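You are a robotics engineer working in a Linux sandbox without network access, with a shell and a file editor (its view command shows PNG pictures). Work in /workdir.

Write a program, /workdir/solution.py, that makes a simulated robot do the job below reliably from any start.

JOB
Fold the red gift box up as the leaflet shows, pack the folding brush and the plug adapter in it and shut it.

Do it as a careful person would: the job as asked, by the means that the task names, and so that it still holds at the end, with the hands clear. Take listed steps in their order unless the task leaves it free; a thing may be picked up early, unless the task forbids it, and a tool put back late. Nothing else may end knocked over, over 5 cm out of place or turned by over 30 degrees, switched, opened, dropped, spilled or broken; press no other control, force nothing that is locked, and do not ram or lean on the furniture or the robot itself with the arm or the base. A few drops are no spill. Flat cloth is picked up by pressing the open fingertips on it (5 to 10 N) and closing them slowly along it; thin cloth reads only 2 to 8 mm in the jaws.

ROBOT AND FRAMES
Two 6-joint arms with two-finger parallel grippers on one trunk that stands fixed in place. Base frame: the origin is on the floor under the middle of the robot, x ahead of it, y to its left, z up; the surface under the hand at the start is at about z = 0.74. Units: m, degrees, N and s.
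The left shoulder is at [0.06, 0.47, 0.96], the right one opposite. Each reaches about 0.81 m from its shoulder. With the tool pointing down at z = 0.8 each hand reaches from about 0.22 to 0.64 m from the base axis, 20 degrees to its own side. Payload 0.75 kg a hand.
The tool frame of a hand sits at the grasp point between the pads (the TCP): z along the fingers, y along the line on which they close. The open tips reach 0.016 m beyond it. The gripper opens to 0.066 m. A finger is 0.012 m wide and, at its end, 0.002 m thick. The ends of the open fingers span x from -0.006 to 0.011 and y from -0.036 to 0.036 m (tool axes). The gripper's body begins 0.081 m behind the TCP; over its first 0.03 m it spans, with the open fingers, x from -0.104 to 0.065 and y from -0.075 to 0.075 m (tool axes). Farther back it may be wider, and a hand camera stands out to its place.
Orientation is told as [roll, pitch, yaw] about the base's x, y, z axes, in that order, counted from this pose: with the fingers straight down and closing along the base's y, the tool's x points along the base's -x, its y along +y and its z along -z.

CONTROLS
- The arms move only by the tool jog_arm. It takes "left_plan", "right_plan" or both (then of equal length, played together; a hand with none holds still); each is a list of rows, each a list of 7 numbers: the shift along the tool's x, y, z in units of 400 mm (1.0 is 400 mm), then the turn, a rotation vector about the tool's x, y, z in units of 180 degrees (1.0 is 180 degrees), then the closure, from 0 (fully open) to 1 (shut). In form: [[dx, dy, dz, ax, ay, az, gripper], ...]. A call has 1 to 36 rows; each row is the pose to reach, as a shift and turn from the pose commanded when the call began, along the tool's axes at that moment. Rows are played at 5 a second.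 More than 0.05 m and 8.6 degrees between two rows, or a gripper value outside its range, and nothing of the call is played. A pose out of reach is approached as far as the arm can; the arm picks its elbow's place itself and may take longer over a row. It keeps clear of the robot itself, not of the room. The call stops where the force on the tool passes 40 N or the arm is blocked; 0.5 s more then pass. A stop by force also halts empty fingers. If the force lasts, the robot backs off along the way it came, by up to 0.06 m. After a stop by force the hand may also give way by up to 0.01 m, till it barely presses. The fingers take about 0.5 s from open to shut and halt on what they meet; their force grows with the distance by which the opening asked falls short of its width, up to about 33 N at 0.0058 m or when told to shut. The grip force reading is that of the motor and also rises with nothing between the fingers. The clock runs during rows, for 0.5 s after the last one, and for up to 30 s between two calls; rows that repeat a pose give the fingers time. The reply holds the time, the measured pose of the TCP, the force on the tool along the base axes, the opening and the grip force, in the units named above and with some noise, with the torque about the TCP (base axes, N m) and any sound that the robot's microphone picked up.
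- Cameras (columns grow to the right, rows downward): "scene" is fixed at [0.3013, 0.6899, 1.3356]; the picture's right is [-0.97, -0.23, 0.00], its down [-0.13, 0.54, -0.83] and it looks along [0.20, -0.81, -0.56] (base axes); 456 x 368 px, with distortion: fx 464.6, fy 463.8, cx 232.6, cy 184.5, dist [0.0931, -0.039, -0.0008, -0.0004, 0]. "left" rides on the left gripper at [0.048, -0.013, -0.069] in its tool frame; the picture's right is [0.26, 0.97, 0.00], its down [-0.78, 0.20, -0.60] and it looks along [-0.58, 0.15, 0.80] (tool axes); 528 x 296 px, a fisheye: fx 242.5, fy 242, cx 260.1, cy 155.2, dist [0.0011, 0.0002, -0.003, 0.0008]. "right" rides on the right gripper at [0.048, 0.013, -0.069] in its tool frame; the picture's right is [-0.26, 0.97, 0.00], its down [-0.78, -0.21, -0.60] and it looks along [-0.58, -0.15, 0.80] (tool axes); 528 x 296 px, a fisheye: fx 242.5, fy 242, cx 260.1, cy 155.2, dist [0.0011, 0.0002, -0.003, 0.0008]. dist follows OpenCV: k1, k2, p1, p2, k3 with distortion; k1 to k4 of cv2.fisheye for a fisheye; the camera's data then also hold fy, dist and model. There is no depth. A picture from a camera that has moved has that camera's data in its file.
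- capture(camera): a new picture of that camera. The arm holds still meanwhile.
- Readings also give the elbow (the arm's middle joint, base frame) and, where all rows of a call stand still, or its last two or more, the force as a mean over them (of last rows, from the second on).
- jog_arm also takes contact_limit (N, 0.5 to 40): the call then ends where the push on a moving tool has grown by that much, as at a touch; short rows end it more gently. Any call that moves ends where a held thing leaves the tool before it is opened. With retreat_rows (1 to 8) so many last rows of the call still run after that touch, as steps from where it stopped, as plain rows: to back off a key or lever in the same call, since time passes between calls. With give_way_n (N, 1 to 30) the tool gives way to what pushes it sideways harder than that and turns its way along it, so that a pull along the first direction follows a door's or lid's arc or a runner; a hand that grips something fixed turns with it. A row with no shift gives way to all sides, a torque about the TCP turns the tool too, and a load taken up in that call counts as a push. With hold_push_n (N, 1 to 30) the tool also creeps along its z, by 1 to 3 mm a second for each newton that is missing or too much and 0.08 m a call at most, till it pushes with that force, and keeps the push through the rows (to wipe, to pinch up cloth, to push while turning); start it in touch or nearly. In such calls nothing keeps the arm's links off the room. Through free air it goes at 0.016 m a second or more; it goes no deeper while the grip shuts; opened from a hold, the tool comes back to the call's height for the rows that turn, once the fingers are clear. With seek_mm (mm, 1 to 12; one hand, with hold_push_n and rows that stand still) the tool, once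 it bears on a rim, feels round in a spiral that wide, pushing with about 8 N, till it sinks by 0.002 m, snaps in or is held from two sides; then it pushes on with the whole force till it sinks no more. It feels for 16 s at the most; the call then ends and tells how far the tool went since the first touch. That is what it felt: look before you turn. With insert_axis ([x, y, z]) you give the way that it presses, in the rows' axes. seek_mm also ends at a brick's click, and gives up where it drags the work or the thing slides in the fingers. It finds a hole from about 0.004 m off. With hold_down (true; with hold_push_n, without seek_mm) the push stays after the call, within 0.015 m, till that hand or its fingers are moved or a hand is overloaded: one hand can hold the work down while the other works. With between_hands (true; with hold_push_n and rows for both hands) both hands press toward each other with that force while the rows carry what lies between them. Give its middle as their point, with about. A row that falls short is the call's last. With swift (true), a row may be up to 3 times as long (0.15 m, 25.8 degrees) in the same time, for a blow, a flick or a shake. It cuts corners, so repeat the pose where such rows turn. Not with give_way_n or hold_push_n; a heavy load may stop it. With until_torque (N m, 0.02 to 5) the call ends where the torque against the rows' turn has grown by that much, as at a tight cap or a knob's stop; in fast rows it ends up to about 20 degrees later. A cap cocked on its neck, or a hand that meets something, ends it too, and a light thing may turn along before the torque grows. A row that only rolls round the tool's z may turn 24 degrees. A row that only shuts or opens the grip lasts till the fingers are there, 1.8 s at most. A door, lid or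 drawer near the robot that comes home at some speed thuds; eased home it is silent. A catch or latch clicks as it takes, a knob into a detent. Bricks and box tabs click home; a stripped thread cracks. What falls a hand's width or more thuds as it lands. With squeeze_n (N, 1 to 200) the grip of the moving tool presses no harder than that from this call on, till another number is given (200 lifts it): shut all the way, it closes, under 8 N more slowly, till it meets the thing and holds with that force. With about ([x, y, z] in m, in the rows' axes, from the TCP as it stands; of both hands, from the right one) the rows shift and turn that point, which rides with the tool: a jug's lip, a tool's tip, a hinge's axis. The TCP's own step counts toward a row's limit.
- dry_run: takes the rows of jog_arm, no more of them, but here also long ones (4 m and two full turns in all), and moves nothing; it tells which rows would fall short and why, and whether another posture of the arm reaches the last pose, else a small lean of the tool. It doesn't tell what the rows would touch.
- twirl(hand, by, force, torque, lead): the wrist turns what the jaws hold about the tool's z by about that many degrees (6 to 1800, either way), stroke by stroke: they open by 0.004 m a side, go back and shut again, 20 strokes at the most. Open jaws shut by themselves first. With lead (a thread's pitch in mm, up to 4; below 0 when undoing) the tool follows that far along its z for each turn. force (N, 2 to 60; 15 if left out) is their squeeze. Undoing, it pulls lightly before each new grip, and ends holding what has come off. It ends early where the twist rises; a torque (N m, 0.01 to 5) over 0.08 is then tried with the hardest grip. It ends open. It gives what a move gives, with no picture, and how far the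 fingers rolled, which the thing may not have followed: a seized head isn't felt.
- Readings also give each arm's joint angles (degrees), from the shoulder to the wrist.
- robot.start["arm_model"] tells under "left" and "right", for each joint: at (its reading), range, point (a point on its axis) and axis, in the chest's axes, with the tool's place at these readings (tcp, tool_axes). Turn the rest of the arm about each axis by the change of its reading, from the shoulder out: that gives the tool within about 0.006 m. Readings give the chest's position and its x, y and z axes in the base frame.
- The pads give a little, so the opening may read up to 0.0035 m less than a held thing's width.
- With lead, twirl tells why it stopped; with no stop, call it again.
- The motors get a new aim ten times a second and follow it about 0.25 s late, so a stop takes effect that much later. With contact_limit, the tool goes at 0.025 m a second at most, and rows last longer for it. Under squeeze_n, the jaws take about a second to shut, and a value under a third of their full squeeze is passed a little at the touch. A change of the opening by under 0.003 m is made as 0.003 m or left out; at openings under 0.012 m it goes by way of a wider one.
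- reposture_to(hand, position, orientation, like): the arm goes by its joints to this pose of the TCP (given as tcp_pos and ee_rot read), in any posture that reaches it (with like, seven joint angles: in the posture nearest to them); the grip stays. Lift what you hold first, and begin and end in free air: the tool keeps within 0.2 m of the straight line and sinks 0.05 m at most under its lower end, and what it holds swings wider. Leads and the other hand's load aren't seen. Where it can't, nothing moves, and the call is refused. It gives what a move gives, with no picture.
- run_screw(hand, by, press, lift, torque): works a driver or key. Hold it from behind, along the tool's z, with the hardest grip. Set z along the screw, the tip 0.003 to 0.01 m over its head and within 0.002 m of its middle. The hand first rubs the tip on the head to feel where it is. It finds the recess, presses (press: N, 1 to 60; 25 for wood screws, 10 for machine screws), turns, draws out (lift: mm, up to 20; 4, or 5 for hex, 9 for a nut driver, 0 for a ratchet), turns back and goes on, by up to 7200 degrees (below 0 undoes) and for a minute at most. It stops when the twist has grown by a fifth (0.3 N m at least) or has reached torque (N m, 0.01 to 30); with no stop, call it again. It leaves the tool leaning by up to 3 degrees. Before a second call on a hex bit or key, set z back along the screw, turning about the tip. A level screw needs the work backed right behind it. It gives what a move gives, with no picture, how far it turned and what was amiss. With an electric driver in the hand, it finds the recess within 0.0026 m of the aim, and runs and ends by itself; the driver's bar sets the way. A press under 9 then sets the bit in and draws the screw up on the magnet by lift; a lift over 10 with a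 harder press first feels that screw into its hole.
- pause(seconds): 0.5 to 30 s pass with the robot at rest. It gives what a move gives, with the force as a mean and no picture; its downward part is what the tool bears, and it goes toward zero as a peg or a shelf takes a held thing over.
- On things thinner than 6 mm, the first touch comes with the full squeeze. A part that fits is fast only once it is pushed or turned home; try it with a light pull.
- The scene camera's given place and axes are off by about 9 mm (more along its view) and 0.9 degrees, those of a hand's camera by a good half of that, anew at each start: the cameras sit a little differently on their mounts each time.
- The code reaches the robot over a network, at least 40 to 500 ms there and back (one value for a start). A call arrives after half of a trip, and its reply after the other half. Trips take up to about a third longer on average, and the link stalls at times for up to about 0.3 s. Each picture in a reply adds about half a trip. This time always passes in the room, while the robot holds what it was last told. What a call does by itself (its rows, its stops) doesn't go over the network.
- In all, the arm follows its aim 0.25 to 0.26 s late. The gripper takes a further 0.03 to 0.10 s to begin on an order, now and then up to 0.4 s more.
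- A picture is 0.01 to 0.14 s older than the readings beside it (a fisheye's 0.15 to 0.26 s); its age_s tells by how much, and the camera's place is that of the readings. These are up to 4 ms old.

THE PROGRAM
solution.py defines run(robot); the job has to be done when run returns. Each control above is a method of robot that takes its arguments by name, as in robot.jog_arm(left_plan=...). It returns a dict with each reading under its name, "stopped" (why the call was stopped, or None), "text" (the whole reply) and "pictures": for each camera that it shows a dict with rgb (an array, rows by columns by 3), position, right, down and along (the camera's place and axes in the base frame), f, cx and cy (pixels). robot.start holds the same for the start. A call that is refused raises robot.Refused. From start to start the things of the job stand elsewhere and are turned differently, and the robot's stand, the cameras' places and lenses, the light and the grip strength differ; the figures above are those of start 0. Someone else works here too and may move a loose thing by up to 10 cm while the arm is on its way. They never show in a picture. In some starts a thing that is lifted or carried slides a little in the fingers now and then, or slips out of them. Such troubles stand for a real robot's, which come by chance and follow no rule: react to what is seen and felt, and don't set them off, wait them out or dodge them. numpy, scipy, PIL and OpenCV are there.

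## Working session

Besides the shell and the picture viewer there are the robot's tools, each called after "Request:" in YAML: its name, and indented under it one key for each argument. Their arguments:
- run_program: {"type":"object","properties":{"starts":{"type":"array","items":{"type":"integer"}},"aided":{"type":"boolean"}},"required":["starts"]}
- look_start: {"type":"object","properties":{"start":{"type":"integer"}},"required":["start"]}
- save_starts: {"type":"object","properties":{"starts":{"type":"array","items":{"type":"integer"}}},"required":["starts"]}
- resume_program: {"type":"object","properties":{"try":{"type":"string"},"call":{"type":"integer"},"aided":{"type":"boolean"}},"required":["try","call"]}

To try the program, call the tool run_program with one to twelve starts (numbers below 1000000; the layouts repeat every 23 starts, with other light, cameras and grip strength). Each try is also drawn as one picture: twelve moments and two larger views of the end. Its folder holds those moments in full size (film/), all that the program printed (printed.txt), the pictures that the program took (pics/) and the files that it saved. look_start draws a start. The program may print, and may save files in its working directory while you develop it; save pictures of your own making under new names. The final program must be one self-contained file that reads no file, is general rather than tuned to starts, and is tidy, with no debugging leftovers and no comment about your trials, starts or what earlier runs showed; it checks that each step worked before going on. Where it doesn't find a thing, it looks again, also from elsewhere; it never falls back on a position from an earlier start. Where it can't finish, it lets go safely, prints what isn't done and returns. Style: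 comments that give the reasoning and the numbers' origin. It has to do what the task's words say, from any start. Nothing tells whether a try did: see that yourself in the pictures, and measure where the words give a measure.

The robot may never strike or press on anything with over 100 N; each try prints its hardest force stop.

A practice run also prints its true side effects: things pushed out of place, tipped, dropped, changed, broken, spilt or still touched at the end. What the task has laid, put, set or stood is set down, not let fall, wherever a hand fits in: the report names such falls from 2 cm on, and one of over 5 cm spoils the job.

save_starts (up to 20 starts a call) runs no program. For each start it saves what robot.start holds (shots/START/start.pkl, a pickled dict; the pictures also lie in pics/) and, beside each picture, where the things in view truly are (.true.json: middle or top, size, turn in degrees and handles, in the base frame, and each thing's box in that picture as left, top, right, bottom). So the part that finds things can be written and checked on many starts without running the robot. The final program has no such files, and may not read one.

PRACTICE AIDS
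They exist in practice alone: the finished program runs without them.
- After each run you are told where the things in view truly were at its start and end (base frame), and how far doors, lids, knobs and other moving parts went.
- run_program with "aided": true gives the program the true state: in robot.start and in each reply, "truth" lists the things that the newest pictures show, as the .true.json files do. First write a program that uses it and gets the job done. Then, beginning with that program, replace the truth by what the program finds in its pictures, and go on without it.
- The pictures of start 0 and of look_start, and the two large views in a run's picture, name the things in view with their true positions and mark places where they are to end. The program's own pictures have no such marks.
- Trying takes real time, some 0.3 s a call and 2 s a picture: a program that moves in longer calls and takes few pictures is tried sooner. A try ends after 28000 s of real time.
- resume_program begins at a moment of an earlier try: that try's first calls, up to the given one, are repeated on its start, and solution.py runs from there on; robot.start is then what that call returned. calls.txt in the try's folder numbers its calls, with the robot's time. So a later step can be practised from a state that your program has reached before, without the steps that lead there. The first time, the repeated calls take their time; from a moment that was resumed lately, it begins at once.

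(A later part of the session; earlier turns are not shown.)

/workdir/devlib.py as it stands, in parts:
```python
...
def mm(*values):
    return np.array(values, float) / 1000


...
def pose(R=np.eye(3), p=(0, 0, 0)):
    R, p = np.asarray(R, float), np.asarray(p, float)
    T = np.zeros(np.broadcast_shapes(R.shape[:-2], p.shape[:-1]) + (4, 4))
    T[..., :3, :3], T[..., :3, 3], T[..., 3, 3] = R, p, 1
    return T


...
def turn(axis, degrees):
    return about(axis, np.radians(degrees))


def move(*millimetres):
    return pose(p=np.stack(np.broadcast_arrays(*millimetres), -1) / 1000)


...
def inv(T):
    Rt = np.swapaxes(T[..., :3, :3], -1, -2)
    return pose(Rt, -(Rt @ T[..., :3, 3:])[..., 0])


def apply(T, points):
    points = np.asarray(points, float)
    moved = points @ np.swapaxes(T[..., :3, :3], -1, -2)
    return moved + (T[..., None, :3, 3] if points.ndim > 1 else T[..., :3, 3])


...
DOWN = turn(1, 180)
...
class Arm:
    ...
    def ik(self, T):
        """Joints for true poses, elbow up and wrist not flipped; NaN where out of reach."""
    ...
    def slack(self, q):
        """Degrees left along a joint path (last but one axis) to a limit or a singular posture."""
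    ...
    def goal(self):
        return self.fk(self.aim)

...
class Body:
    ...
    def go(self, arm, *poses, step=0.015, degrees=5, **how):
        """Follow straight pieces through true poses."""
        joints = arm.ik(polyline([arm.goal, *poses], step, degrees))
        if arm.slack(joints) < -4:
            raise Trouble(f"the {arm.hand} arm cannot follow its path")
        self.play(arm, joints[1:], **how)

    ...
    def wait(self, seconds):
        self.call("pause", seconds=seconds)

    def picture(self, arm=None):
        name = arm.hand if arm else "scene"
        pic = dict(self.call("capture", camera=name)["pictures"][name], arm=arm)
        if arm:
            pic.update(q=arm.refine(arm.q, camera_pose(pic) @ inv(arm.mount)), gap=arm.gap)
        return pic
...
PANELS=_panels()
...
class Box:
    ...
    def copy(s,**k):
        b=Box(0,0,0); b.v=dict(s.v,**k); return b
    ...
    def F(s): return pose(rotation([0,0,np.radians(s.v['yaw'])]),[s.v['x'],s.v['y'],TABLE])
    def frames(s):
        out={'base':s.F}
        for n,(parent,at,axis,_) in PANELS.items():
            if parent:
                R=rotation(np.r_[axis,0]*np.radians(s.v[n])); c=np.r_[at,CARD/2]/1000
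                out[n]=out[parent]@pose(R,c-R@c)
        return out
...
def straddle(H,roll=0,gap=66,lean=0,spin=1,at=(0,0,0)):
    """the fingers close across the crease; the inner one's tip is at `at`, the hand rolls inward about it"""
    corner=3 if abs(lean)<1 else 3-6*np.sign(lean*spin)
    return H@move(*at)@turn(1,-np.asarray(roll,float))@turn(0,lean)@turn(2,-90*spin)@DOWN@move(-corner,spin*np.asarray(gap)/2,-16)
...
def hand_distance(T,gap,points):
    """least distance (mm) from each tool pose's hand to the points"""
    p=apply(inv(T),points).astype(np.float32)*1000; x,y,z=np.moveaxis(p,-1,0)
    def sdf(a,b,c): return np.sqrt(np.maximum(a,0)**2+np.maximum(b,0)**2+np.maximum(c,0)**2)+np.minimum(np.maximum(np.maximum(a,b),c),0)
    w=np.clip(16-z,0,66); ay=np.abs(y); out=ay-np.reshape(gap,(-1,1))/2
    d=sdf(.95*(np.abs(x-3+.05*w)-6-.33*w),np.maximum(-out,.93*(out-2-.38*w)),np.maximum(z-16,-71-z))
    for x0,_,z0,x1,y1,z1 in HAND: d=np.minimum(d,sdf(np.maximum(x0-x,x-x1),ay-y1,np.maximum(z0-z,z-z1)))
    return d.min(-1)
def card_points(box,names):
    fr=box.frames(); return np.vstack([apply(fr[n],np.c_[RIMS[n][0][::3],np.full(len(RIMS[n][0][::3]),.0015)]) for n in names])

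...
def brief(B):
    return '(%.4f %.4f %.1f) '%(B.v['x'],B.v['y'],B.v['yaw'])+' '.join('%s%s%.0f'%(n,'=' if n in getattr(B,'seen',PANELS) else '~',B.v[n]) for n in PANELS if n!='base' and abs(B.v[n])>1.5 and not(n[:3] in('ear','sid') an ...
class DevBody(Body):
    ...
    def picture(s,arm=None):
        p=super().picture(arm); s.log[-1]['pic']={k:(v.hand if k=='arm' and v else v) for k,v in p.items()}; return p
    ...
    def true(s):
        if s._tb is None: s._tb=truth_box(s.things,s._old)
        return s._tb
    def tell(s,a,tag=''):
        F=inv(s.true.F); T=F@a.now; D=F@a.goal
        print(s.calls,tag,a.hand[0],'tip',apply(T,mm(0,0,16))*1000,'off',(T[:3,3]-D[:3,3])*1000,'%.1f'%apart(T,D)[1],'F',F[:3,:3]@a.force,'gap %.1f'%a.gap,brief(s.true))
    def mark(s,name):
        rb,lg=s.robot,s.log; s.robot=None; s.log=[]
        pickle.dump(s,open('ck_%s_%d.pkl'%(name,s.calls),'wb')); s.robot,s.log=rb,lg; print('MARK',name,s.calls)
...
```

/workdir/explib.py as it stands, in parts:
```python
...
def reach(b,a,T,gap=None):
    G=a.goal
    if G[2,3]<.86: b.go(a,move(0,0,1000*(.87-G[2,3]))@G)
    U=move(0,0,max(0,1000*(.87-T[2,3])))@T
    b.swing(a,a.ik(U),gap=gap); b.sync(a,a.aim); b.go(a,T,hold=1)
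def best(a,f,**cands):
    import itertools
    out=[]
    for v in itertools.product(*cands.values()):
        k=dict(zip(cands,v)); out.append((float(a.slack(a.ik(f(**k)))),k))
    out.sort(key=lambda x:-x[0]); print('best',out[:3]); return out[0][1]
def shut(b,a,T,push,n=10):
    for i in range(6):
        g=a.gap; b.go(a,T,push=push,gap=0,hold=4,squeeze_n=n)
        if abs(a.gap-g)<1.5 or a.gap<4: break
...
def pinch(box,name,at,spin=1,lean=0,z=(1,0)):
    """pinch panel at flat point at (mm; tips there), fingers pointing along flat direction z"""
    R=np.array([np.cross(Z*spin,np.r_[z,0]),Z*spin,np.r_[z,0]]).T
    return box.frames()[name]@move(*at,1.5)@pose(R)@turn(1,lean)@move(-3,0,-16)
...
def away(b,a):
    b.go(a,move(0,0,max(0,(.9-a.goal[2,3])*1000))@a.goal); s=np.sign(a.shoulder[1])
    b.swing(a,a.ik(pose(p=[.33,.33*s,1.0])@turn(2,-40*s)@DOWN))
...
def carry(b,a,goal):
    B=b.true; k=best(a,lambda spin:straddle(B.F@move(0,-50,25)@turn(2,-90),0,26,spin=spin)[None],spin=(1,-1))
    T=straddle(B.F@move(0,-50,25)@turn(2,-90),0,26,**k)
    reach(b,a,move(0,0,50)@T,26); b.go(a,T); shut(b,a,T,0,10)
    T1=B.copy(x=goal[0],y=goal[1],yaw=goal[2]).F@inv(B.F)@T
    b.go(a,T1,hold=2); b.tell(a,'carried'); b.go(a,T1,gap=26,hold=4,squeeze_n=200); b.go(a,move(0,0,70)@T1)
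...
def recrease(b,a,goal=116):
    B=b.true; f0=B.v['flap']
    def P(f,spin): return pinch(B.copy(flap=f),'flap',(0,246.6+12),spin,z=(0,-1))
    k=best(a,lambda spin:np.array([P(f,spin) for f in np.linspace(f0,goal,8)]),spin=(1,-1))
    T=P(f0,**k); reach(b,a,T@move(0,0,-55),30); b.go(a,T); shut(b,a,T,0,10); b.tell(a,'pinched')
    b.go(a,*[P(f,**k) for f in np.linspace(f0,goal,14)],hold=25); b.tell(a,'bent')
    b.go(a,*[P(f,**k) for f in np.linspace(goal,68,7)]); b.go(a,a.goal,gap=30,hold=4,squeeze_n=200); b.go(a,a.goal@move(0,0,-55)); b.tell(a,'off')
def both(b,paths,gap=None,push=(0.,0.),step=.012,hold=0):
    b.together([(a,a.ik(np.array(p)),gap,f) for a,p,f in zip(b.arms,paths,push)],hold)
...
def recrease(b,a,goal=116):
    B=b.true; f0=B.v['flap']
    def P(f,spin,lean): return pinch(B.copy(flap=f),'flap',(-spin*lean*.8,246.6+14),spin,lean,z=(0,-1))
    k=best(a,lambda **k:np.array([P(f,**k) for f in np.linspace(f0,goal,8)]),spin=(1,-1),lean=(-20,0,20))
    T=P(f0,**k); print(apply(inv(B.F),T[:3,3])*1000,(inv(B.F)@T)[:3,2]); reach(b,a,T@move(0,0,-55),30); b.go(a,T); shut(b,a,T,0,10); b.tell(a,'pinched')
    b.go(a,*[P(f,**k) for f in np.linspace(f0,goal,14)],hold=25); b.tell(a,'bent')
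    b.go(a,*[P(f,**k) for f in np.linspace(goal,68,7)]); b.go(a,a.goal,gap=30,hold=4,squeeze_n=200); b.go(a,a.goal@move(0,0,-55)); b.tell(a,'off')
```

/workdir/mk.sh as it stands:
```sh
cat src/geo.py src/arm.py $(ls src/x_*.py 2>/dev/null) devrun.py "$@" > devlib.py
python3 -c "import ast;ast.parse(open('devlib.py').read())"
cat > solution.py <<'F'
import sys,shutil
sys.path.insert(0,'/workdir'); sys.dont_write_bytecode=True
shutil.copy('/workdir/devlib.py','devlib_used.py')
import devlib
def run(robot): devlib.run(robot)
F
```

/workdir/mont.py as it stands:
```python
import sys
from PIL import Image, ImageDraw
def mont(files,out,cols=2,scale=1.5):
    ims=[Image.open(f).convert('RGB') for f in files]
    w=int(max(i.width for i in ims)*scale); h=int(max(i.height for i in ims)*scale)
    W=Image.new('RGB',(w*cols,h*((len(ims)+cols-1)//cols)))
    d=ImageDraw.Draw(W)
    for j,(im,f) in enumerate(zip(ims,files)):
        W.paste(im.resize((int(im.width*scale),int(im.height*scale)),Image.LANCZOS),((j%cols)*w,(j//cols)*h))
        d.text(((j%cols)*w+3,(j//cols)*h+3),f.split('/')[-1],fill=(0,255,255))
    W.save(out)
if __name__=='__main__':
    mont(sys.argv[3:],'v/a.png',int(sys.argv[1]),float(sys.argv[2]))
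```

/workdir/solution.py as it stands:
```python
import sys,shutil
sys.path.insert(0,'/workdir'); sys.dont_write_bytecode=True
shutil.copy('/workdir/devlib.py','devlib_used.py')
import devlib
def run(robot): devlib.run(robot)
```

```bash
cd /workdir; cat >> explib.py <<'E'
def clamp(b,a,roll=35,x=0):
    B=b.true
    def P(spin,gap): return straddle(B.F@move(x,-63,50)@turn(2,-90),-roll,gap,spin=spin,at=(-gap*np.cos(np.radians(roll))/2-3,0,0))
    k=best(a,lambda spin:P(spin,24)[None],spin=(1,-1)); T=P(gap=24,**k)
    reach(b,a,T@move(0,0,-35),36); b.go(a,T); shut(b,a,T,1,8); b.tell(a,'clamped')
def corner_cup(B,back,lid,spin,phi=65,g=28,emin=40,emax=85,x=0):
    beta=back+lid; e=np.clip(beta-90+phi/2,emin,emax); A=e-(beta-90)
    s=min(20,g*np.sin(np.radians(A))/np.sin(np.radians(phi)))
    p=apply(inv(B.F)@B.copy(back=back,lid=lid,flap=phi).frames()['flap'],mm(x,246.6+s,0))*1000
    return straddle(B.F@move(*p)@turn(2,90),e-90,g,spin=spin)
E
cat > exp2.py <<'E'
def body(b,resumed):
    L,R=b.arms
    if b.true.v['flap']<40: recrease(b,L,100); away(b,L); b.picture(); b.mark('reflap')
    clamp(b,R); B=b.true
    keys=[(30,0),(41,0),(65,0),(90,0),(90,35),(75,60),(58,82),(42,103)]
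    k=best(L,lambda spin:np.array([corner_cup(B,*q,spin) for q in keys]),spin=(1,-1))
    reach(b,L,corner_cup(B,*keys[0],**k),28)
    for k0,k1 in zip(keys,keys[1:]):
        b.go(L,*[corner_cup(B,*q,**k) for q in np.linspace(k0,k1,7)[1:]],hold=1); b.picture(); b.tell(L,str(k1))
    b.wait(5); b.tell(L,'held'); b.mark('lidheld')
    b.go(L,*[corner_cup(B,*q,**k) for q in np.linspace(keys[-1],(45,45),9)[1:]]); b.go(L,L.goal@move(0,0,-40)); b.picture(); b.tell(L,'off')
    away(b,L); b.go(R,R.goal,gap=40,hold=4,squeeze_n=200); b.go(R,R.goal@move(0,0,-40)); away(b,R); b.picture(); print(brief(b.true)); b.mark('lid')
E
sh mk.sh explib.py exp2.py
```

```text
(no output)
```

Request:
resume_program:
  try: "047_start8"
  call: 464
  aided: true

```text
start 8: the program ran to its end; ended at 1174 s after 47 calls; force stops 0; side effects: none; picture: runs/051_start8/film.png
truly, at the start (base frame, m): red gift box middle [0.355, -0.144, 0.741], turned 2.0 degrees; folding brush middle [0.575, -0.019, 0.75], turned 47.0 degrees; red gift box inside top [0.355, -0.142, 0.743], turned 2.0 degrees; plug adapter middle [0.59, -0.214, 0.751], turned -128.0 degrees; red gift box lid middle [0.348, 0.041, 0.741], turned to -0.0 degrees (shut 90.0, open 0.0); red gift box back wall middle [0.352, -0.049, 0.741], turned to -0.0 degrees (shut 90.0, open 0.0); red gift box lid flap middle [0.344, 0.126, 0.741], turned to -0.0 degrees (shut 90.0, open 0.0); red gift box right lid wing middle [0.456, 0.049, 0.741], turned to 0.0 degrees (shut 90.0, open 0.0); red gift box left lid wing middle [0.24, 0.04, 0.741], turned to 0.0 degrees (shut 90.0, open 0.0); red gift box right back ear middle [0.472, -0.047, 0.741], turned to 0.0 degrees (shut 90.0, open 0.0); red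 gift box left back ear middle [0.232, -0.056, 0.741], turned to 0.0 degrees (shut 90.0, open 0.0); short finger middle [0.465, 0.195, 0.76], turned -90.0 degrees; red gift box inner wall middle [0.362, -0.302, 0.741], turned to -0.0 degrees (shut 90.0, open 0.0); red gift box wall top middle [0.361, -0.271, 0.741], turned to -0.0 degrees (shut 90.0, open 0.0); red gift box front wall middle [0.359, -0.239, 0.741], turned to -0.0 degrees (shut 90.0, open 0.0); red gift box right side middle [0.475, -0.139, 0.741], turned to -0.0 degrees (shut 90.0, open 0.0)
truly, at the end (base frame, m): red gift box middle [0.335, -0.055, 0.741], turned 8.0 degrees; folding brush middle [0.326, -0.026, 0.753], turned -171.0 degrees; red gift box inside top [0.335, -0.054, 0.743], turned 8.0 degrees; long finger middle [0.465, 0.245, 0.766], turned -90.0 degrees; red gift box wall top middle [0.344, -0.118, 0.799], turned to 81.2 degrees (shut 90.0, open 0.0); short finger middle [0.465, 0.195, 0.76], turned -90.0 degrees; center button middle [0.45, 0.455, 0.749], turned -90.0 degrees; red gift box front wall middle [0.344, -0.122, 0.77], turned to 89.6 degrees (shut 90.0, open 0.0); short finger middle [0.515, 0.245, 0.76], turned -90.0 degrees; diffuser bowl middle [0.565, 0.37, 0.796], turned -90.0 degrees; long finger middle [0.515, 0.195, 0.766], turned -90.0 degrees; red gift box lid middle [0.321, 0.038, 0.841], turned to 59.0 degrees (shut 90.0, open 0.0); red gift box lid flap middle [0.326, 0.004, 0.913], turned to 48.1 degrees (shut 90.0, open 0.0); short finger middle [0.565, 0.245, 0.76], turned -90.0 degrees; red gift box right lid wing middle [0.422, 0.035, 0.84], turned to 52.9 degrees (shut 90.0, open 0.0); air baffle middle [0.47, 0.535, 0.752], turned -90.0 degrees
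truly, parts that move: red gift box lid turns from 90 (shut) to 0 (open) degrees: -0 at the start, -0 to 98.8 on the way, 59 at the end; red gift box back wall turns from 90 (shut) to 0 (open) degrees: -0 at the start, -0 to 90.4 on the way, 43.7 at the end; red gift box lid flap turns from 90 (shut) to 0 (open) degrees: -0 at the start, -0 to 97.2 on the way, 48.1 at the end; red gift box right lid wing turns from 90 (shut) to 0 (open) degrees: 0 at the start, 0 to 53.7 on the way, 52.9 at the end; red gift box left lid wing turns from 90 (shut) to 0 (open) degrees: 0 at the start, 0 to 53.2 on the way, 52.7 at the end; red gift box right back ear turns from 90 (shut) to 0 (open) degrees: 0 at the start, 0 to 88.6 on the way, 88.4 at the end; red gift box left back ear turns from 90 (shut) to 0 (open) degrees: 0 at the start, 0 to 90 on the way, 88 at the end; red gift box inner wall turns from 90 (shut) to 0 (open) degrees: -0 at the start, -0 to 98 on the way, 98 at the end
1.3 -0.5  0.6] 0.6 F [-1.9  3.2  0.5] gap 2.4 (0.3347 -0.0576 7.8) front~90 rim=81 inner~98 back=41 flap=19 wingR=54 wingL=53
471 bent l tip [-18.1 193.3 128.1] off [ 0.5 -0.7  0.7] 0.5 F [-1.3  7.1  1.6] gap 2.4 (0.3353 -0.0586 8.0) front~90 rim=81 inner=98 back=39 lid=2 flap=97 wingR=54 wingL=53
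474 off l tip [-36.8 182.5 180.9] off [-0.3 -0.1  0.4] 0.1 F [ 0.   0.9 -3.5] gap 30.2 (0.3338 -0.0583 7.8) front=90 rim=81 inner=98 back=40 flap=56 wingR=54 wingL=53
MARK reflap 477
best [(26.41102692013005, {'spin': -1}), (16.422942045921484, {'spin': 1})]
483 clamped r tip [  5.2 -62.2  43.1] off [ 2.2  0.1 -0. ] 0.6 F [-4.1 -2.4  2.4] gap 18.2 (0.3337 -0.0562 7.8) front=90 rim=81 inner=98 back=40 flap=56 wingR=54 wingL=53
best [(19.62093516308594, {'spin': 1}), (-99.0, {'spin': -1})]
488 (41, 0) l tip [  3.2 206.7 128.7] off [0.1 0.2 0.1] 0.2 F [ 0.6  2.4 -3.5] gap 27.1 (0.3337 -0.0554 7.9) front=90 rim=81 inner=98 back=43 flap=56 wingR=54 wingL=53
490 (65, 0) l tip [  3.  138.9 170.6] off [-0.1 -0.1  0.3] 0.2 F [-3.   4.7  0.8] gap 27.4 (0.3337 -0.0552 7.9) front=90 rim=81 inner=98 back=65 lid=3 flap=56 wingR=54 wingL=53
492 (90, 0) l tip [  2.7  57.8 180.8] off [-0.2  0.3  0.2] 0.3 F [-3.3  5.5  0.2] gap 27.1 (0.3337 -0.0554 7.8) front=90 rim=81 inner~98 back=88 lid=6 flap=56 wingR=54 wingL=53
494 (90, 35) l tip [  4.2  -6.  157. ] off [2.  1.5 4.4] 0.3 F [-3.9 14.3  3.5] gap 27.6 (0.3345 -0.0561 8.1) front=90 rim=81 inner~98 back=90 lid=33 flap=57 wingR=54 wingL=53
496 (75, 60) l tip [  4.6  -8.2 147.3] off [ 3.  -1.3 10.8] 1.3 F [-2.8  9.   5.5] gap 27.4 (0.3353 -0.0573 8.5) front=90 rim=81 inner~98 back=72 lid=65 flap=18 wingR=53 wingL=53
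498 (58, 82) l tip [  3.6   1.  124.9] off [ 1.9 -1.   3.4] 0.7 F [-3.  10.   1.5] gap 27.4 (0.3352 -0.0571 8.6) front=90 rim=81 inner~98 back=58 lid=81 flap=57 wingR=53 wingL=53
500 (42, 103) l tip [  3.9   5.8 108.7] off [ 1.5 -2.5  6.1] 0.8 F [  5.3 -12.9   2.3] gap 27.4 (0.3345 -0.0562 8.4) front=90 rim=81 inner=98 back=45 lid=99 flap=57 wingR=53 wingL=53
501 held l tip [  4.    6.3 108.8] off [ 1.6 -1.8  6.2] 0.8 F [  4.  -10.9   0.9] gap 27.4 (0.3345 -0.0561 8.3) front=90 rim=81 inner=98 back=45 lid=99 flap=57 wingR=53 wingL=53
MARK lidheld 501
504 off l tip [  3.5 128.3 189.7] off [ 0.5 -0.8  0.2] 0.2 F [ 2.7 -3.9 -1.5] gap 27.1 (0.3345 -0.0559 8.2) front=90 rim=81 inner=98 back=44 lid=59 flap=48 wingR=53 wingL=53
(0.3348 -0.0553 7.9) front=90 rim=81 inner~98 back~44 lid=59 flap=48 wingR=53 wingL~53
MARK lid 511
```

```bash
cd /workdir; ls runs/051_start8/pics; python3 mont.py 3 1.3 $(ls runs/051_start8/pics/*scene.png | tail -6)
```

```text
537_scene.json
537_scene.png
550_scene.json
550_scene.png
561_scene.json
561_scene.png
563_scene.json
563_scene.png
565_scene.json
565_scene.png
567_scene.json
567_scene.png
569_scene.json
569_scene.png
571_scene.json
571_scene.png
573_scene.json
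573_scene.png
577_scene.json
577_scene.png
584_scene.json
584_scene.png
```

View /workdir/v/a.png

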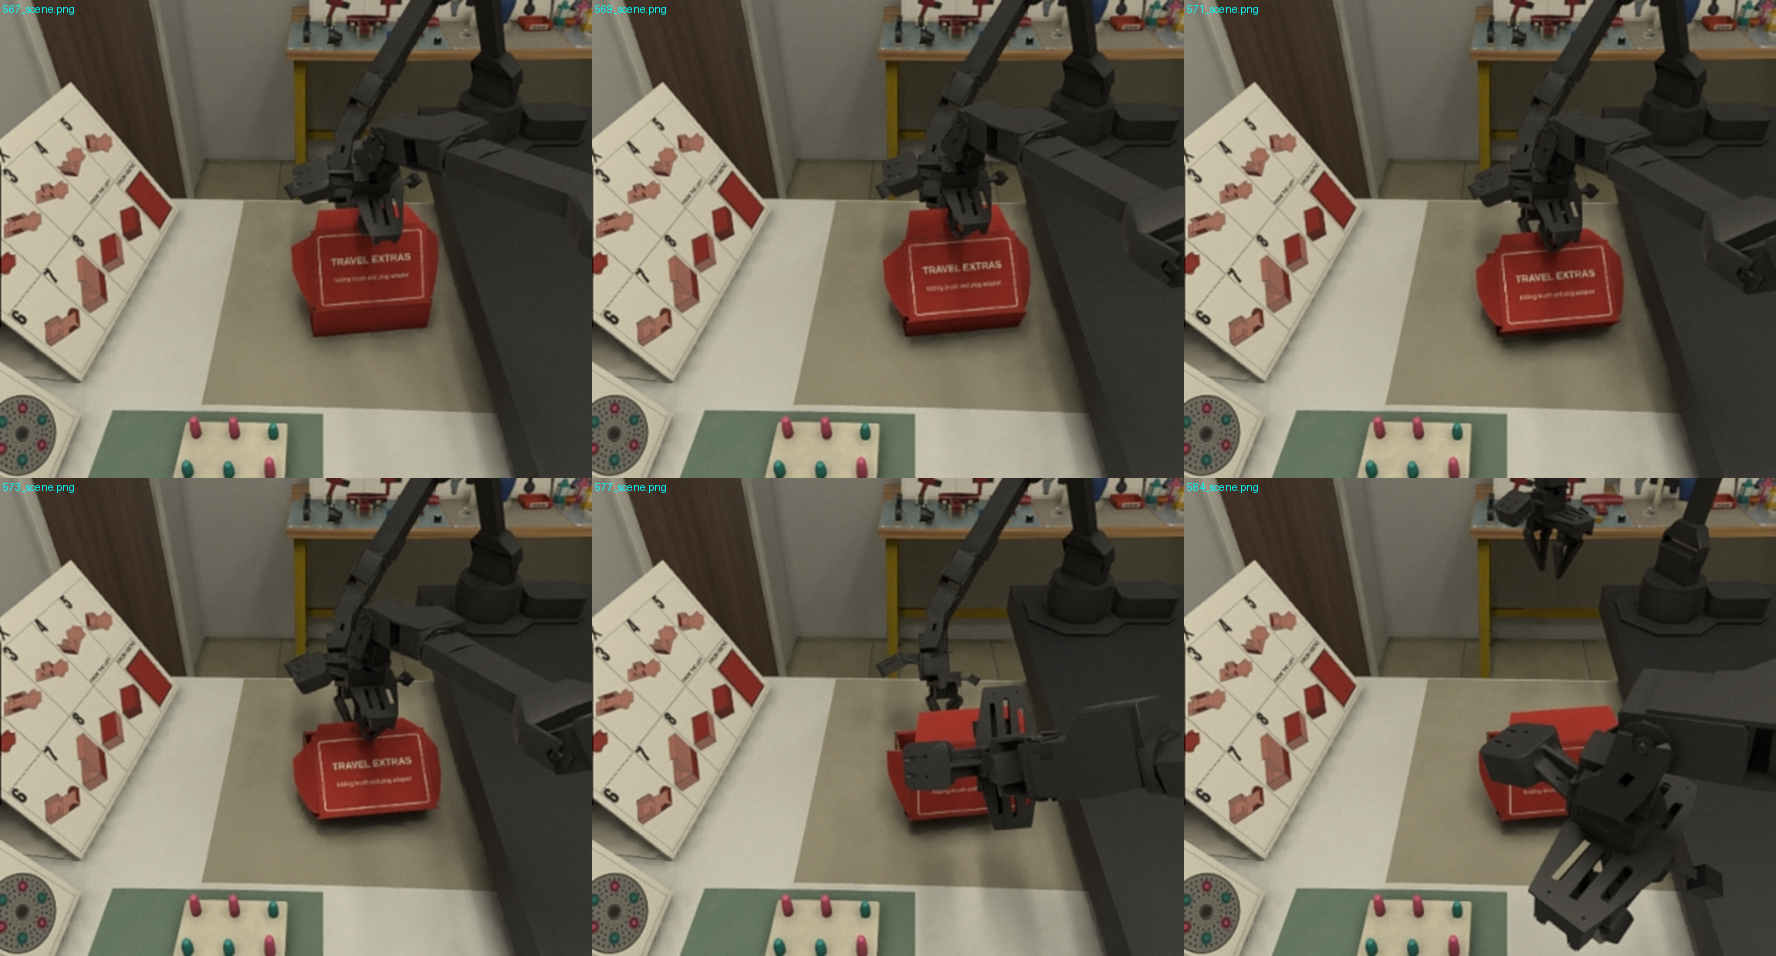

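```bash
cd /workdir; cat >> explib.py <<'E'
def wing_cup(B,k,back,lid,wing,spin,d=92,w=25,g=45,rho=36,off=0,top=158):
    fr=B.copy(back=back,lid=lid,wingR=wing,wingL=wing).frames()
    p=apply(inv(fr['lid'])@fr['wingR' if k>0 else 'wingL'],mm(k*(87+w),123.8+d,-off))*1000
    lam=np.clip(top-back-lid,0,55)
    # frame: x across the wing crease (outward), z the lid's outer normal
    H=fr['lid']@move(*p)@pose(np.array([[k,0,0],[0,-k,0],[0,0,-1]]).T)
    return H@turn(1,rho)@turn(0,k*lam)@turn(2,-90*spin)@DOWN@move(-3,-spin*g/2,-16)
E
cat > exp2.py <<'E'
def body(b,resumed):
    L,R=b.arms
    if b.true.v['yaw']<45: carry(b,R,(.35,-.04,90)); away(b,R); b.picture(); b.mark('turned')
    B=b.true; print(brief(B)); q0=(B.v['back'],B.v['lid']); sp={}
    for a,k in((L,1),(R,-1)):
        sp[k]=best(a,lambda spin:np.array([wing_cup(B,k,*q0,53,spin,off=20),wing_cup(B,k,*q0,100,spin),wing_cup(B,k,70,70,100,spin),wing_cup(B,k,90,70,100,spin)]),spin=(1,-1))['spin']
        T=wing_cup(B,k,*q0,53,sp[k],off=20); print((inv(B.F)@T)[:3]*[1,1,1,1000])
        reach(b,a,move(0,0,60)@T,45); b.go(a,T)
    def P(k,*q,**v): return wing_cup(B,k,*q,sp[k],**v)
    both(b,[[P(k,*q0,53,off=o) for o in(14,8,3)]+[P(k,*q0,x) for x in np.linspace(55,102,8)] for k in(1,-1)],hold=1); b.picture(); b.tell(L,'in'); b.tell(R,'in')
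    keys=[q0,(52,65),(60,72),(70,72),(80,70),(88,70)]
    for k0,k1 in zip(keys,keys[1:]):
        both(b,[[P(k,*q,102) for q in np.linspace(k0,k1,5)[1:]] for k in(1,-1)],hold=1); b.picture(); b.tell(L,str(k1))
    b.wait(5); b.mark('wingsin')
    for a,s in((L,1),(R,-1)):
        b.go(a,move(0,s*10,5)@a.goal,move(0,s*60,60)@a.goal,hold=3); b.picture(); b.tell(a,'released')
    b.wait(10); b.picture(); b.tell(a,'later'); b.mark('free')
E
sh mk.sh explib.py exp2.py; cp runs/051_start8/ck_lid_511.pkl resume.pkl
```

```text
(no output)
```

Request:
resume_program:
  try: "051_start8"
  call: 511
  aided: true

```text
start 8: the program ran to its end; ended at 1251 s after 39 calls; force stops 0; side effects: none; picture: runs/052_start8/film.png
truly, at the start (base frame, m): red gift box middle [0.355, -0.144, 0.741], turned 2.0 degrees; folding brush middle [0.575, -0.019, 0.75], turned 47.0 degrees; red gift box inside top [0.355, -0.142, 0.743], turned 2.0 degrees; plug adapter middle [0.59, -0.214, 0.751], turned -128.0 degrees; red gift box lid middle [0.348, 0.041, 0.741], turned to -0.0 degrees (shut 90.0, open 0.0); red gift box back wall middle [0.352, -0.049, 0.741], turned to -0.0 degrees (shut 90.0, open 0.0); red gift box lid flap middle [0.344, 0.126, 0.741], turned to -0.0 degrees (shut 90.0, open 0.0); red gift box right lid wing middle [0.456, 0.049, 0.741], turned to 0.0 degrees (shut 90.0, open 0.0); red gift box left lid wing middle [0.24, 0.04, 0.741], turned to 0.0 degrees (shut 90.0, open 0.0); red gift box right back ear middle [0.472, -0.047, 0.741], turned to 0.0 degrees (shut 90.0, open 0.0); red gift box left back ear middle [0.232, -0.056, 0.741], turned to 0.0 degrees (shut 90.0, open 0.0); short finger middle [0.465, 0.195, 0.76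], turned -90.0 degrees; red gift box inner wall middle [0.362, -0.302, 0.741], turned to -0.0 degrees (shut 90.0, open 0.0); red gift box wall top middle [0.361, -0.271, 0.741], turned to -0.0 degrees (shut 90.0, open 0.0); red gift box front wall middle [0.359, -0.239, 0.741], turned to -0.0 degrees (shut 90.0, open 0.0); red gift box right side middle [0.475, -0.139, 0.741], turned to -0.0 degrees (shut 90.0, open 0.0)
truly, at the end (base frame, m): red gift box middle [0.381, -0.032, 0.741], turned 89.0 degrees; folding brush middle [0.348, -0.037, 0.753], turned -90.0 degrees; red gift box inside top [0.38, -0.032, 0.743], turned 89.0 degrees; plug adapter middle [0.399, 0.005, 0.754], turned 180.0 degrees; red gift box right lid wing middle [0.306, 0.077, 0.845], turned to 13.4 degrees (shut 90.0, open 0.0); red gift box left lid wing middle [0.305, -0.138, 0.844], turned to 19.3 degrees (shut 90.0, open 0.0); red gift box right side middle [0.383, 0.06, 0.77], turned to 89.5 degrees (shut 90.0, open 0.0); red gift box left side middle [0.38, -0.124, 0.77], turned to 88.9 degrees (shut 90.0, open 0.0); red gift box lid flap middle [0.34, -0.031, 0.914], turned to 39.6 degrees (shut 90.0, open 0.0); red gift box left back ear middle [0.316, -0.094, 0.771], turned to 88.0 degrees (shut 90.0, open 0.0); red gift box lid middle [0.299, -0.031, 0.844], turned to 59.1 degrees (shut 90.0, open 0.0); red gift box wall top middle [0.445, -0.033, 0.799], turned to 81.5 degrees (shut 90.0, open 0.0); short finger middle [0.465, 0.195, 0.76], turned -90.0 degrees; red gift box inner wall middle [0.441, -0.033, 0.771], turned to 97.7 degrees (shut 90.0, open 0.0); red gift box back wall middle [0.296, -0.031, 0.764], turned to 50.4 degrees (shut 90.0, open 0.0); red gift box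 front wall middle [0.448, -0.033, 0.77], turned to 89.6 degrees (shut 90.0, open 0.0)
truly, parts that move: red gift box lid turns from 90 (shut) to 0 (open) degrees: -0 at the start, -0 to 98.8 on the way, 59.1 at the end; red gift box back wall turns from 90 (shut) to 0 (open) degrees: -0 at the start, -0 to 90.4 on the way, 50.4 at the end; red gift box lid flap turns from 90 (shut) to 0 (open) degrees: -0 at the start, -0 to 97.2 on the way, 39.6 at the end; red gift box right lid wing turns from 90 (shut) to 0 (open) degrees: 0 at the start, -1.9 to 53.7 on the way, 13.4 at the end; red gift box left lid wing turns from 90 (shut) to 0 (open) degrees: 0 at the start, -2.4 to 53.2 on the way, 19.3 at the end; red gift box right back ear turns from 90 (shut) to 0 (open) degrees: 0 at the start, 0 to 90 on the way, 88.4 at the end; red gift box left back ear turns from 90 (shut) to 0 (open) degrees: 0 at the start, 0 to 90 on the way, 88 at the end; red gift box inner wall turns from 90 (shut) to 0 (open) degrees: -0 at the start, -0 to 98 on the way, 97.7 at the end
best [(41.817928288926616, {'spin': -1}), (39.78483029733045, {'spin': 1})]
518 carried r tip [ -1.4 -63.3  24. ] off [-0.4  0.2 -1. ] 0.2 F [-8.1  7.3  0.6] gap 8.4 (0.3494 -0.0360 89.9) front=90 rim=82 inner~98 back=44 lid=58 flap=48 wingR=53 wingL=53
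MARK turned 523
(0.3490 -0.0363 90.1) front~90 rim~82 inner~98 back~44 lid=58 flap=48 wingR~53 wingL=53
best [(4.606701538547403, {'spin': 1}), (-99.0, {'spin': -1})]
[[  0.5   0.8  -0.3 105. ]
 [  0.8  -0.6  -0.3  96.3]
 [ -0.4  -0.1  -0.9 148.2]]
best [(4.032501858085256, {'spin': -1}), (-99.0, {'spin': 1})]
[[  -0.5    0.8    0.3 -105. ]
 [   0.8    0.6   -0.3   96.3]
 [  -0.4    0.1   -0.9  148.2]]
533 in l tip [ 56.4  77.7 130.4] off [0.6 0.2 0.4] 0.3 F [5.7 1.8 0.6] gap 45.1 (0.3513 -0.0294 89.4) front=90 rim=82 inner=98 back=56 lid=61 flap=48 wingR=53 wingL=53
533 in r tip [-71.9  75.4 129.6] off [-0.5 -0.5 -0.4] 0.3 F [-6.   1.4 -0.3] gap 44.6 (0.3513 -0.0294 89.4) front=90 rim=82 inner=98 back=56 lid=61 flap=48 wingR=53 wingL=53
535 (52, 65) l tip [ 53.7  51.7 124.8] off [-0.4 -0.   0. ] 0.3 F [-1.4  0.1  2.5] gap 45.1 (0.3526 -0.0273 89.2) front=90 rim=82 inner=98 back=62 lid=69 flap=48 wingR=53 wingL=53
537 (60, 72) l tip [ 53.6  27.4 114. ] off [-1.1  0.4  0.9] 0.3 F [-1.9 -0.8  2.4] gap 45.1 (0.3528 -0.0270 89.3) front=90 rim=82 inner=98 back=69 lid=77 flap=48 wingR=52 wingL=52
539 (70, 72) l tip [ 53.   18.1 105. ] off [-0.5  1.8  0.9] 0.2 F [0.1 1.  3.7] gap 45.1 (0.3602 -0.0256 88.8) front=90 rim=82 inner=98 back=70 lid=84 flap=48 wingR=40 wingL=40
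541 (80, 70) l tip [52.6 11.6 96.8] off [-1.1  0.1  1.7] 0.4 F [4.5 5.8 3.4] gap 45.1 (0.3704 -0.0255 88.2) front=90 rim=82 inner=98 back=71 lid=91 flap=48 wingR=24 wingL=23
543 (88, 70) l tip [51.8  6.9 87.9] off [-0.5 -2.2  4.2] 0.5 F [5.4 5.  6.5] gap 45.1 (0.3807 -0.0238 88.5) front=90 rim=82 inner=98 back=71 lid=98 flap=40 wingR=-2 wingL=-2
MARK wingsin 544
546 released l tip [111.9  10.3 143.8] off [-0.2 -0.2  0.1] 0.4 F [-3.7 -4.1 -3. ] gap 45.1 (0.3809 -0.0235 88.7) front=90 rim=82 inner=98 back=72 lid=97 flap=40
548 released r tip [-128.3    6.   143.2] off [ 1.  -0.2 -0.4] 0.1 F [ 3.4 -3.8 -2.8] gap 44.4 (0.3813 -0.0321 89.1) front=90 rim=82 inner=98 back=50 lid=59 flap=40 wingR=13 wingL=19
550 later r tip [-129.6    6.7  143.1] off [-0.3  0.5 -0.5] 0.1 F [ 2.9 -3.  -2.6] gap 44.4 (0.3813 -0.0321 89.1) front=90 rim=82 inner=98 back=50 lid=59 flap=40 wingR=13 wingL=19
MARK free 550
```

```bash
cd /workdir; cat >> explib.py <<'E'
def wingtip(B,k,back,lid,wing,d=88,w=27,off=0,tilt=72,az=15,spin=0):
    fr=B.copy(back=back,lid=lid,wingR=wing,wingL=wing).frames()['wingR' if k>0 else 'wingL']; p=apply(fr,mm(k*(87+w),123.8+d,-off))
    return pose(p=p)@turn(2,B.v['yaw']+(180+az if k>0 else -az))@turn(1,-tilt)@DOWN@turn(2,spin)@move(-3,0,-16)
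E
cat > exp2.py <<'E'
def body(b,resumed):
    L,R=b.arms
    B=b.true; print(brief(B)); q0=(B.v['back'],B.v['lid']); sp={}; w0=B.v['wingR']
    def P(k,*q,**v): return wingtip(B,k,*q,**v)
    for a,k in((L,1),(R,-1)):
        T=P(k,*q0,w0,off=20); print(a.slack(a.ik(np.array([T,P(k,*q0,100),P(k,90,70,100)]))))
        reach(b,a,move(0,0,30)@T,0); b.go(a,T)
    both(b,[[P(k,*q0,w0,off=o) for o in(14,8,3)]+[P(k,*q0,x) for x in np.linspace(w0,75,4)] for k in(1,-1)],hold=1); b.picture(); b.tell(L,'in'); b.tell(R,'in')
    both(b,[[P(k,*q0,x) for x in np.linspace(78,100,4)] for k in(1,-1)],hold=1); b.picture(); b.tell(L,'in'); b.tell(R,'in')
    if b.true.v['wingR']<80: return
    keys=[q0,(52,65),(60,72),(70,72),(80,70),(88,70)]
    for k0,k1 in zip(keys,keys[1:]):
        both(b,[[P(k,*q,98) for q in np.linspace(k0,k1,5)[1:]] for k in(1,-1)],hold=1); b.picture(); b.tell(L,str(k1))
    b.wait(5); b.mark('wingsin')
    both(b,[[move(0,s*10,0)@a.goal,move(0,s*25,10)@a.goal,move(0,s*60,40)@a.goal] for a,s in((L,1),(R,-1))],hold=3); b.picture(); b.tell(L,'released')
    b.wait(10); b.picture(); b.tell(a,'later'); b.mark('free')
E
sh mk.sh explib.py exp2.py; cp runs/052_start8/ck_turned_523.pkl resume.pkl
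```

```text
(no output)
```

Request:
resume_program:
  try: "052_start8"
  call: 523
  aided: true

```text
start 8: the program ran to its end; ended at 1221 s after 12 calls; force stops 0; side effects: gift box lid is still touched; picture: runs/053_start8/film.png
truly, at the start (base frame, m): red gift box middle [0.355, -0.144, 0.741], turned 2.0 degrees; folding brush middle [0.575, -0.019, 0.75], turned 47.0 degrees; red gift box inside top [0.355, -0.142, 0.743], turned 2.0 degrees; plug adapter middle [0.59, -0.214, 0.751], turned -128.0 degrees; red gift box lid middle [0.348, 0.041, 0.741], turned to -0.0 degrees (shut 90.0, open 0.0); red gift box back wall middle [0.352, -0.049, 0.741], turned to -0.0 degrees (shut 90.0, open 0.0); red gift box lid flap middle [0.344, 0.126, 0.741], turned to -0.0 degrees (shut 90.0, open 0.0); red gift box right lid wing middle [0.456, 0.049, 0.741], turned to 0.0 degrees (shut 90.0, open 0.0); red gift box left lid wing middle [0.24, 0.04, 0.741], turned to 0.0 degrees (shut 90.0, open 0.0); red gift box right back ear middle [0.472, -0.047, 0.741], turned to 0.0 degrees (shut 90.0, open 0.0); red gift box left back ear middle [0.232, -0.056, 0.741], turned to 0.0 degrees (shut 90.0, open 0.0); short finger middle [0.465, 0.195, 0.76], turned -90.0 degrees; red gift box inner wall middle [0.362, -0.302, 0.741], turned to -0.0 degrees (shut 90.0, open 0.0); red gift box wall top middle [0.361, -0.271, 0.741], turned to -0.0 degrees (shut 90.0, open 0.0); red gift box front wall middle [0.359, -0.239, 0.741], turned to -0.0 degrees (shut 90.0, open 0.0); red gift box right side middle [0.475, -0.139, 0.741], turned to -0.0 degrees (shut 90.0, open 0.0)
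truly, at the end (base frame, m): red gift box middle [0.35, -0.035, 0.741], turned 90.0 degrees; folding brush middle [0.32, -0.04, 0.753], turned -89.0 degrees; red gift box inside top [0.348, -0.035, 0.743], turned 90.0 degrees; plug adapter middle [0.368, 0.003, 0.754], turned -180.0 degrees; red gift box left lid wing middle [0.298, -0.135, 0.838], turned to 52.7 degrees (shut 90.0, open 0.0); red gift box right lid wing middle [0.298, 0.065, 0.838], turned to 52.9 degrees (shut 90.0, open 0.0); red gift box lid middle [0.282, -0.035, 0.843], turned to 62.3 degrees (shut 90.0, open 0.0); red gift box left back ear middle [0.285, -0.097, 0.77], turned to 87.8 degrees (shut 90.0, open 0.0); red gift box lid flap middle [0.335, -0.035, 0.902], turned to 48.0 degrees (shut 90.0, open 0.0); red gift box left side middle [0.35, -0.127, 0.77], turned to 89.8 degrees (shut 90.0, open 0.0); red gift box right side middle [0.35, 0.056, 0.77], turned to 89.9 degrees (shut 90.0, open 0.0); red gift box back wall middle [0.267, -0.035, 0.766], turned to 56.9 degrees (shut 90.0, open 0.0); red gift box wall top middle [0.413, -0.035, 0.799], turned to 81.5 degrees (shut 90.0, open 0.0); red gift box inner wall middle [0.409, -0.035, 0.771], turned to 97.7 degrees (shut 90.0, open 0.0); red gift box front wall middle [0.417, -0.035, 0.77], turned to 89.6 degrees (shut 90.0, open 0.0); short finger middle [0.465, 0.195, 0.76], turned -90.0 degrees
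truly, parts that move: red gift box lid turns from 90 (shut) to 0 (open) degrees: -0 at the start, -0 to 62.3 on the way, 62.3 at the end; red gift box back wall turns from 90 (shut) to 0 (open) degrees: -0 at the start, -0 to 56.9 on the way, 56.9 at the end; red gift box lid flap turns from 90 (shut) to 0 (open) degrees: -0 at the start, -0 to 48.1 on the way, 48 at the end; red gift box right lid wing turns from 90 (shut) to 0 (open) degrees: 0 at the start, 0 to 52.9 on the way, 52.9 at the end; red gift box left lid wing turns from 90 (shut) to 0 (open) degrees: 0 at the start, 0 to 52.7 on the way, 52.7 at the end; red gift box right back ear turns from 90 (shut) to 0 (open) degrees: 0 at the start, 0 to 0 on the way, 0 at the end; red gift box left back ear turns from 90 (shut) to 0 (open) degrees: 0 at the start, 0 to 88 on the way, 87.8 at the end; red gift box inner wall turns from 90 (shut) to 0 (open) degrees: -0 at the start, -0 to 97.7 on the way, 97.7 at the end
(0.3490 -0.0363 90.1) front~90 rim~82 inner~98 back~44 lid=58 flap=48 wingR~53 wingL=53
2.9361693359188497
2.4956904795420543
533 in l tip [ 94.4  64.3 124.6] off [ 0.2  0.2 -0.1] 0.3 F [3.7 2.9 3.1] gap 0.0 (0.3494 -0.0360 90.0) front=90 rim=82 inner=98 back=53 lid=59 flap=48 wingR=53 wingL=53
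533 in r tip [-95.4  64.  124.5] off [-0.5  0.2 -0.2] 0.2 F [-3.8  2.9  1.9] gap 0.0 (0.3494 -0.0360 90.0) front=90 rim=82 inner=98 back=53 lid=59 flap=48 wingR=53 wingL=53
535 in l tip [ 81.5  63.6 123.8] off [-0.1  0.3 -0.6] 0.3 F [3.5 2.5 2.4] gap 0.0 (0.3498 -0.0351 90.0) front=90 rim=82 inner=98 back=57 lid=62 flap=48 wingR=53 wingL=53
535 in r tip [-84.7  62.8 124.9] off [-0.5 -0.3  0.5] 0.2 F [-3.5  2.3  2.5] gap 0.0 (0.3498 -0.0351 90.0) front=90 rim=82 inner=98 back=57 lid=62 flap=48 wingR=53 wingL=53
```

```bash
cd /workdir; cat >> explib.py <<'E'
def rewing(b,a,name,goal=121):
    B=b.true; f0=B.v[name]; k=1 if name=='wingR' else -1; card=card_points(B,[n for n in PANELS if n!=name]); out=[]
    def P(f,spin,lean): return pinch(B.copy(**{name:f}),name,(k*(87+17),123.8+68),spin,lean,z=(-k,0))
    for spin in(1,-1):
        for lean in range(-40,41,10):
            T=np.array([P(f,spin,lean) for f in np.linspace(f0,goal,8)])
            out.append((round(float(a.slack(a.ik(T)))),round(float(hand_distance(T,8,card).min())),spin,lean))
    print(out); _,_,spin,lean=max(out,key=lambda o:min(o[0],3*o[1]))
    T=P(f0,spin,lean); reach(b,a,T@move(0,0,-50),26); b.go(a,T); shut(b,a,T,0,10); b.tell(a,'pinched')
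    b.go(a,*[P(f,spin,lean) for f in np.linspace(f0,goal,12)],hold=25); b.tell(a,'bent')
    b.go(a,*[P(f,spin,lean) for f in np.linspace(goal,75,7)]); b.go(a,a.goal,gap=26,hold=4,squeeze_n=200); b.go(a,a.goal@move(0,0,-50)); b.tell(a,'off')
def crease_lid(b):
    L,R=b.arms; clamp(b,R,48); B=b.true
    keys=[(30,0),(41,0),(65,0),(88,0),(88,28),(70,58),(55,82),(40,106)]
    k=best(L,lambda spin:np.array([corner_cup(B,*q,spin) for q in keys]),spin=(1,-1))
    reach(b,L,corner_cup(B,*keys[0],**k),28)
    for k0,k1 in zip(keys,keys[1:]):
        b.go(L,*[corner_cup(B,*q,**k) for q in np.linspace(k0,k1,7)[1:]]); b.tell(L,str(k1))
    b.wait(5); b.tell(L,'held')
    b.go(L,*[corner_cup(B,*q,**k) for q in np.linspace(keys[-1],(45,45),9)[1:]]); b.go(L,L.goal@move(0,0,-40)); b.picture(); b.tell(L,'off')
    away(b,L); b.go(R,R.goal,gap=40,hold=4,squeeze_n=200); b.go(R,R.goal@move(0,0,-40)); away(b,R); b.picture(); print(brief(b.true)); b.mark('lid')
E
cp exp2.py exp_wings.py
cat > exp2.py <<'E'
def body(b,resumed):
    L,R=b.arms
    rewing(b,L,'wingR'); rewing(b,L,'wingL'); away(b,L); b.picture(); b.mark('rewing')
    crease_lid(b)
    carry(b,R,(.37,-.02,90)); away(b,R); b.picture(); b.mark('turned')
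E
sh mk.sh explib.py exp2.py; cp runs/051_start8/ck_reflap_477.pkl resume.pkl
```

```text
(no output)
```

Request:
resume_program:
  try: "051_start8"
  call: 477
  aided: true

```text
start 8: the program ran to its end; ended at 1115 s after 0 calls; force stops 0; side effects: none; picture: runs/054_start8/film.png
truly, at the start (base frame, m): red gift box middle [0.355, -0.144, 0.741], turned 2.0 degrees; folding brush middle [0.575, -0.019, 0.75], turned 47.0 degrees; red gift box inside top [0.355, -0.142, 0.743], turned 2.0 degrees; plug adapter middle [0.59, -0.214, 0.751], turned -128.0 degrees; red gift box lid middle [0.348, 0.041, 0.741], turned to -0.0 degrees (shut 90.0, open 0.0); red gift box back wall middle [0.352, -0.049, 0.741], turned to -0.0 degrees (shut 90.0, open 0.0); red gift box lid flap middle [0.344, 0.126, 0.741], turned to -0.0 degrees (shut 90.0, open 0.0); red gift box right lid wing middle [0.456, 0.049, 0.741], turned to 0.0 degrees (shut 90.0, open 0.0); red gift box left lid wing middle [0.24, 0.04, 0.741], turned to 0.0 degrees (shut 90.0, open 0.0); red gift box right back ear middle [0.472, -0.047, 0.741], turned to 0.0 degrees (shut 90.0, open 0.0); red gift box left back ear middle [0.232, -0.056, 0.741], turned to 0.0 degrees (shut 90.0, open 0.0); short finger middle [0.465, 0.195, 0.76], turned -90.0 degrees; red gift box inner wall middle [0.362, -0.302, 0.741], turned to -0.0 degrees (shut 90.0, open 0.0); red gift box wall top middle [0.361, -0.271, 0.741], turned to -0.0 degrees (shut 90.0, open 0.0); red gift box front wall middle [0.359, -0.239, 0.741], turned to -0.0 degrees (shut 90.0, open 0.0); red gift box right side middle [0.475, -0.139, 0.741], turned to -0.0 degrees (shut 90.0, open 0.0)
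truly, at the end (base frame, m): red gift box middle [0.334, -0.058, 0.741], turned 8.0 degrees; folding brush middle [0.325, -0.029, 0.753], turned -172.0 degrees; red gift box lid flap middle [0.306, 0.141, 0.882], turned to 55.9 degrees (shut 90.0, open 0.0); long finger middle [0.465, 0.245, 0.766], turned -90.0 degrees; red gift box wall top middle [0.342, -0.121, 0.799], turned to 81.2 degrees (shut 90.0, open 0.0); red gift box right lid wing middle [0.412, 0.102, 0.833], turned to 53.7 degrees (shut 90.0, open 0.0); red gift box lid middle [0.312, 0.097, 0.818], turned to 0.5 degrees (shut 90.0, open 0.0); short finger middle [0.465, 0.195, 0.76], turned -90.0 degrees; center button middle [0.45, 0.455, 0.749], turned -90.0 degrees; red gift box front wall middle [0.343, -0.125, 0.77], turned to 89.6 degrees (shut 90.0, open 0.0); red gift box inner wall middle [0.342, -0.118, 0.771], turned to 98.0 degrees (shut 90.0, open 0.0); short finger middle [0.515, 0.245, 0.76], turned -90.0 degrees; diffuser bowl middle [0.565, 0.37, 0.796], turned -90.0 degrees; red gift box left lid wing middle [0.215, 0.075, 0.833], turned to 53.1 degrees (shut 90.0, open 0.0); long finger middle [0.515, 0.195, 0.766], turned -90.0 degrees; short finger middle [0.565, 0.245, 0.76], turned -90.0 degrees
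truly, parts that move: red gift box lid turns from 90 (shut) to 0 (open) degrees: -0 at the start, -0 to 2.4 on the way, 0.5 at the end; red gift box back wall turns from 90 (shut) to 0 (open) degrees: -0 at the start, -0 to 40.9 on the way, 40 at the end; red gift box lid flap turns from 90 (shut) to 0 (open) degrees: -0 at the start, -0 to 97.2 on the way, 55.9 at the end; red gift box right lid wing turns from 90 (shut) to 0 (open) degrees: 0 at the start, 0 to 53.7 on the way, 53.7 at the end; red gift box left lid wing turns from 90 (shut) to 0 (open) degrees: 0 at the start, 0 to 53.2 on the way, 53.1 at the end; red gift box right back ear turns from 90 (shut) to 0 (open) degrees: 0 at the start, 0 to 86.5 on the way, 86.5 at the end; red gift box left back ear turns from 90 (shut) to 0 (open) degrees: 0 at the start, 0 to 87.9 on the way, 87.8 at the end; red gift box inner wall turns from 90 (shut) to 0 (open) degrees: -0 at the start, -0 to 98 on the way, 98 at the end
[(-99, -5, 1, -40), (-99, 5, 1, -30), (-99, 15, 1, -20), (-99, 16, 1, -10), (-99, 17, 1, 0), (-99, 16, 1, 10), (-99, 15, 1, 20), (12, 0, 1, 30), (22, -14, 1, 40), (29, -8, -1, -40), (8, 6, -1, -30), (-99, 15, -1, -20), (-99, 16, -1, -10), (-99, 17, -1, 0), (-99, 16, -1, 10), (-99, -6, -1, 20), (-99, -17, -1, 30), (-99, -17, -1, 40)]
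Traceback (most recent call last):
  File "/workdir/devlib.py", line 528, in run
    try: body(b,robot.start['time_s']>0.5)
         ~~~~^^^^^^^^^^^^^^^^^^^^^^^^^^^^^
  File "/workdir/devlib.py", line 789, in body
    rewing(b,L,'wingR'); rewing(b,L,'wingL'); away(b,L); b.picture(); b.mark('rewing')
    ~~~~~~^^^^^^^^^^^^^
  File "/workdir/devlib.py", line 774, in rewing
    T=P(f0,spin,lean); reach(b,a,T@move(0,0,-50),26); b.go(a,T); shut(b,a,T,0,10); b.tell(a,'pinched')
                       ~~~~~^^^^^^^^^^^^^^^^^^^^^^^^
  File "/workdir/devlib.py", line 540, in reach
    b.swing(a,a.ik(U),gap=gap); b.sync(a,a.aim); b.go(a,T,hold=1)
    ~~~~~~~^^^^^^^^^^^^^^^^^^^
  File "/workdir/devlib.py", line 319, in swing
    dense = np.linspace(arm.aim, q, int(np.abs(q - arm.aim).max() / 0.015) + 2)
                                    ~~~^^^^^^^^^^^^^^^^^^^^^^^^^^^^^^^^^^^
ValueError: cannot convert float NaN to integer
```

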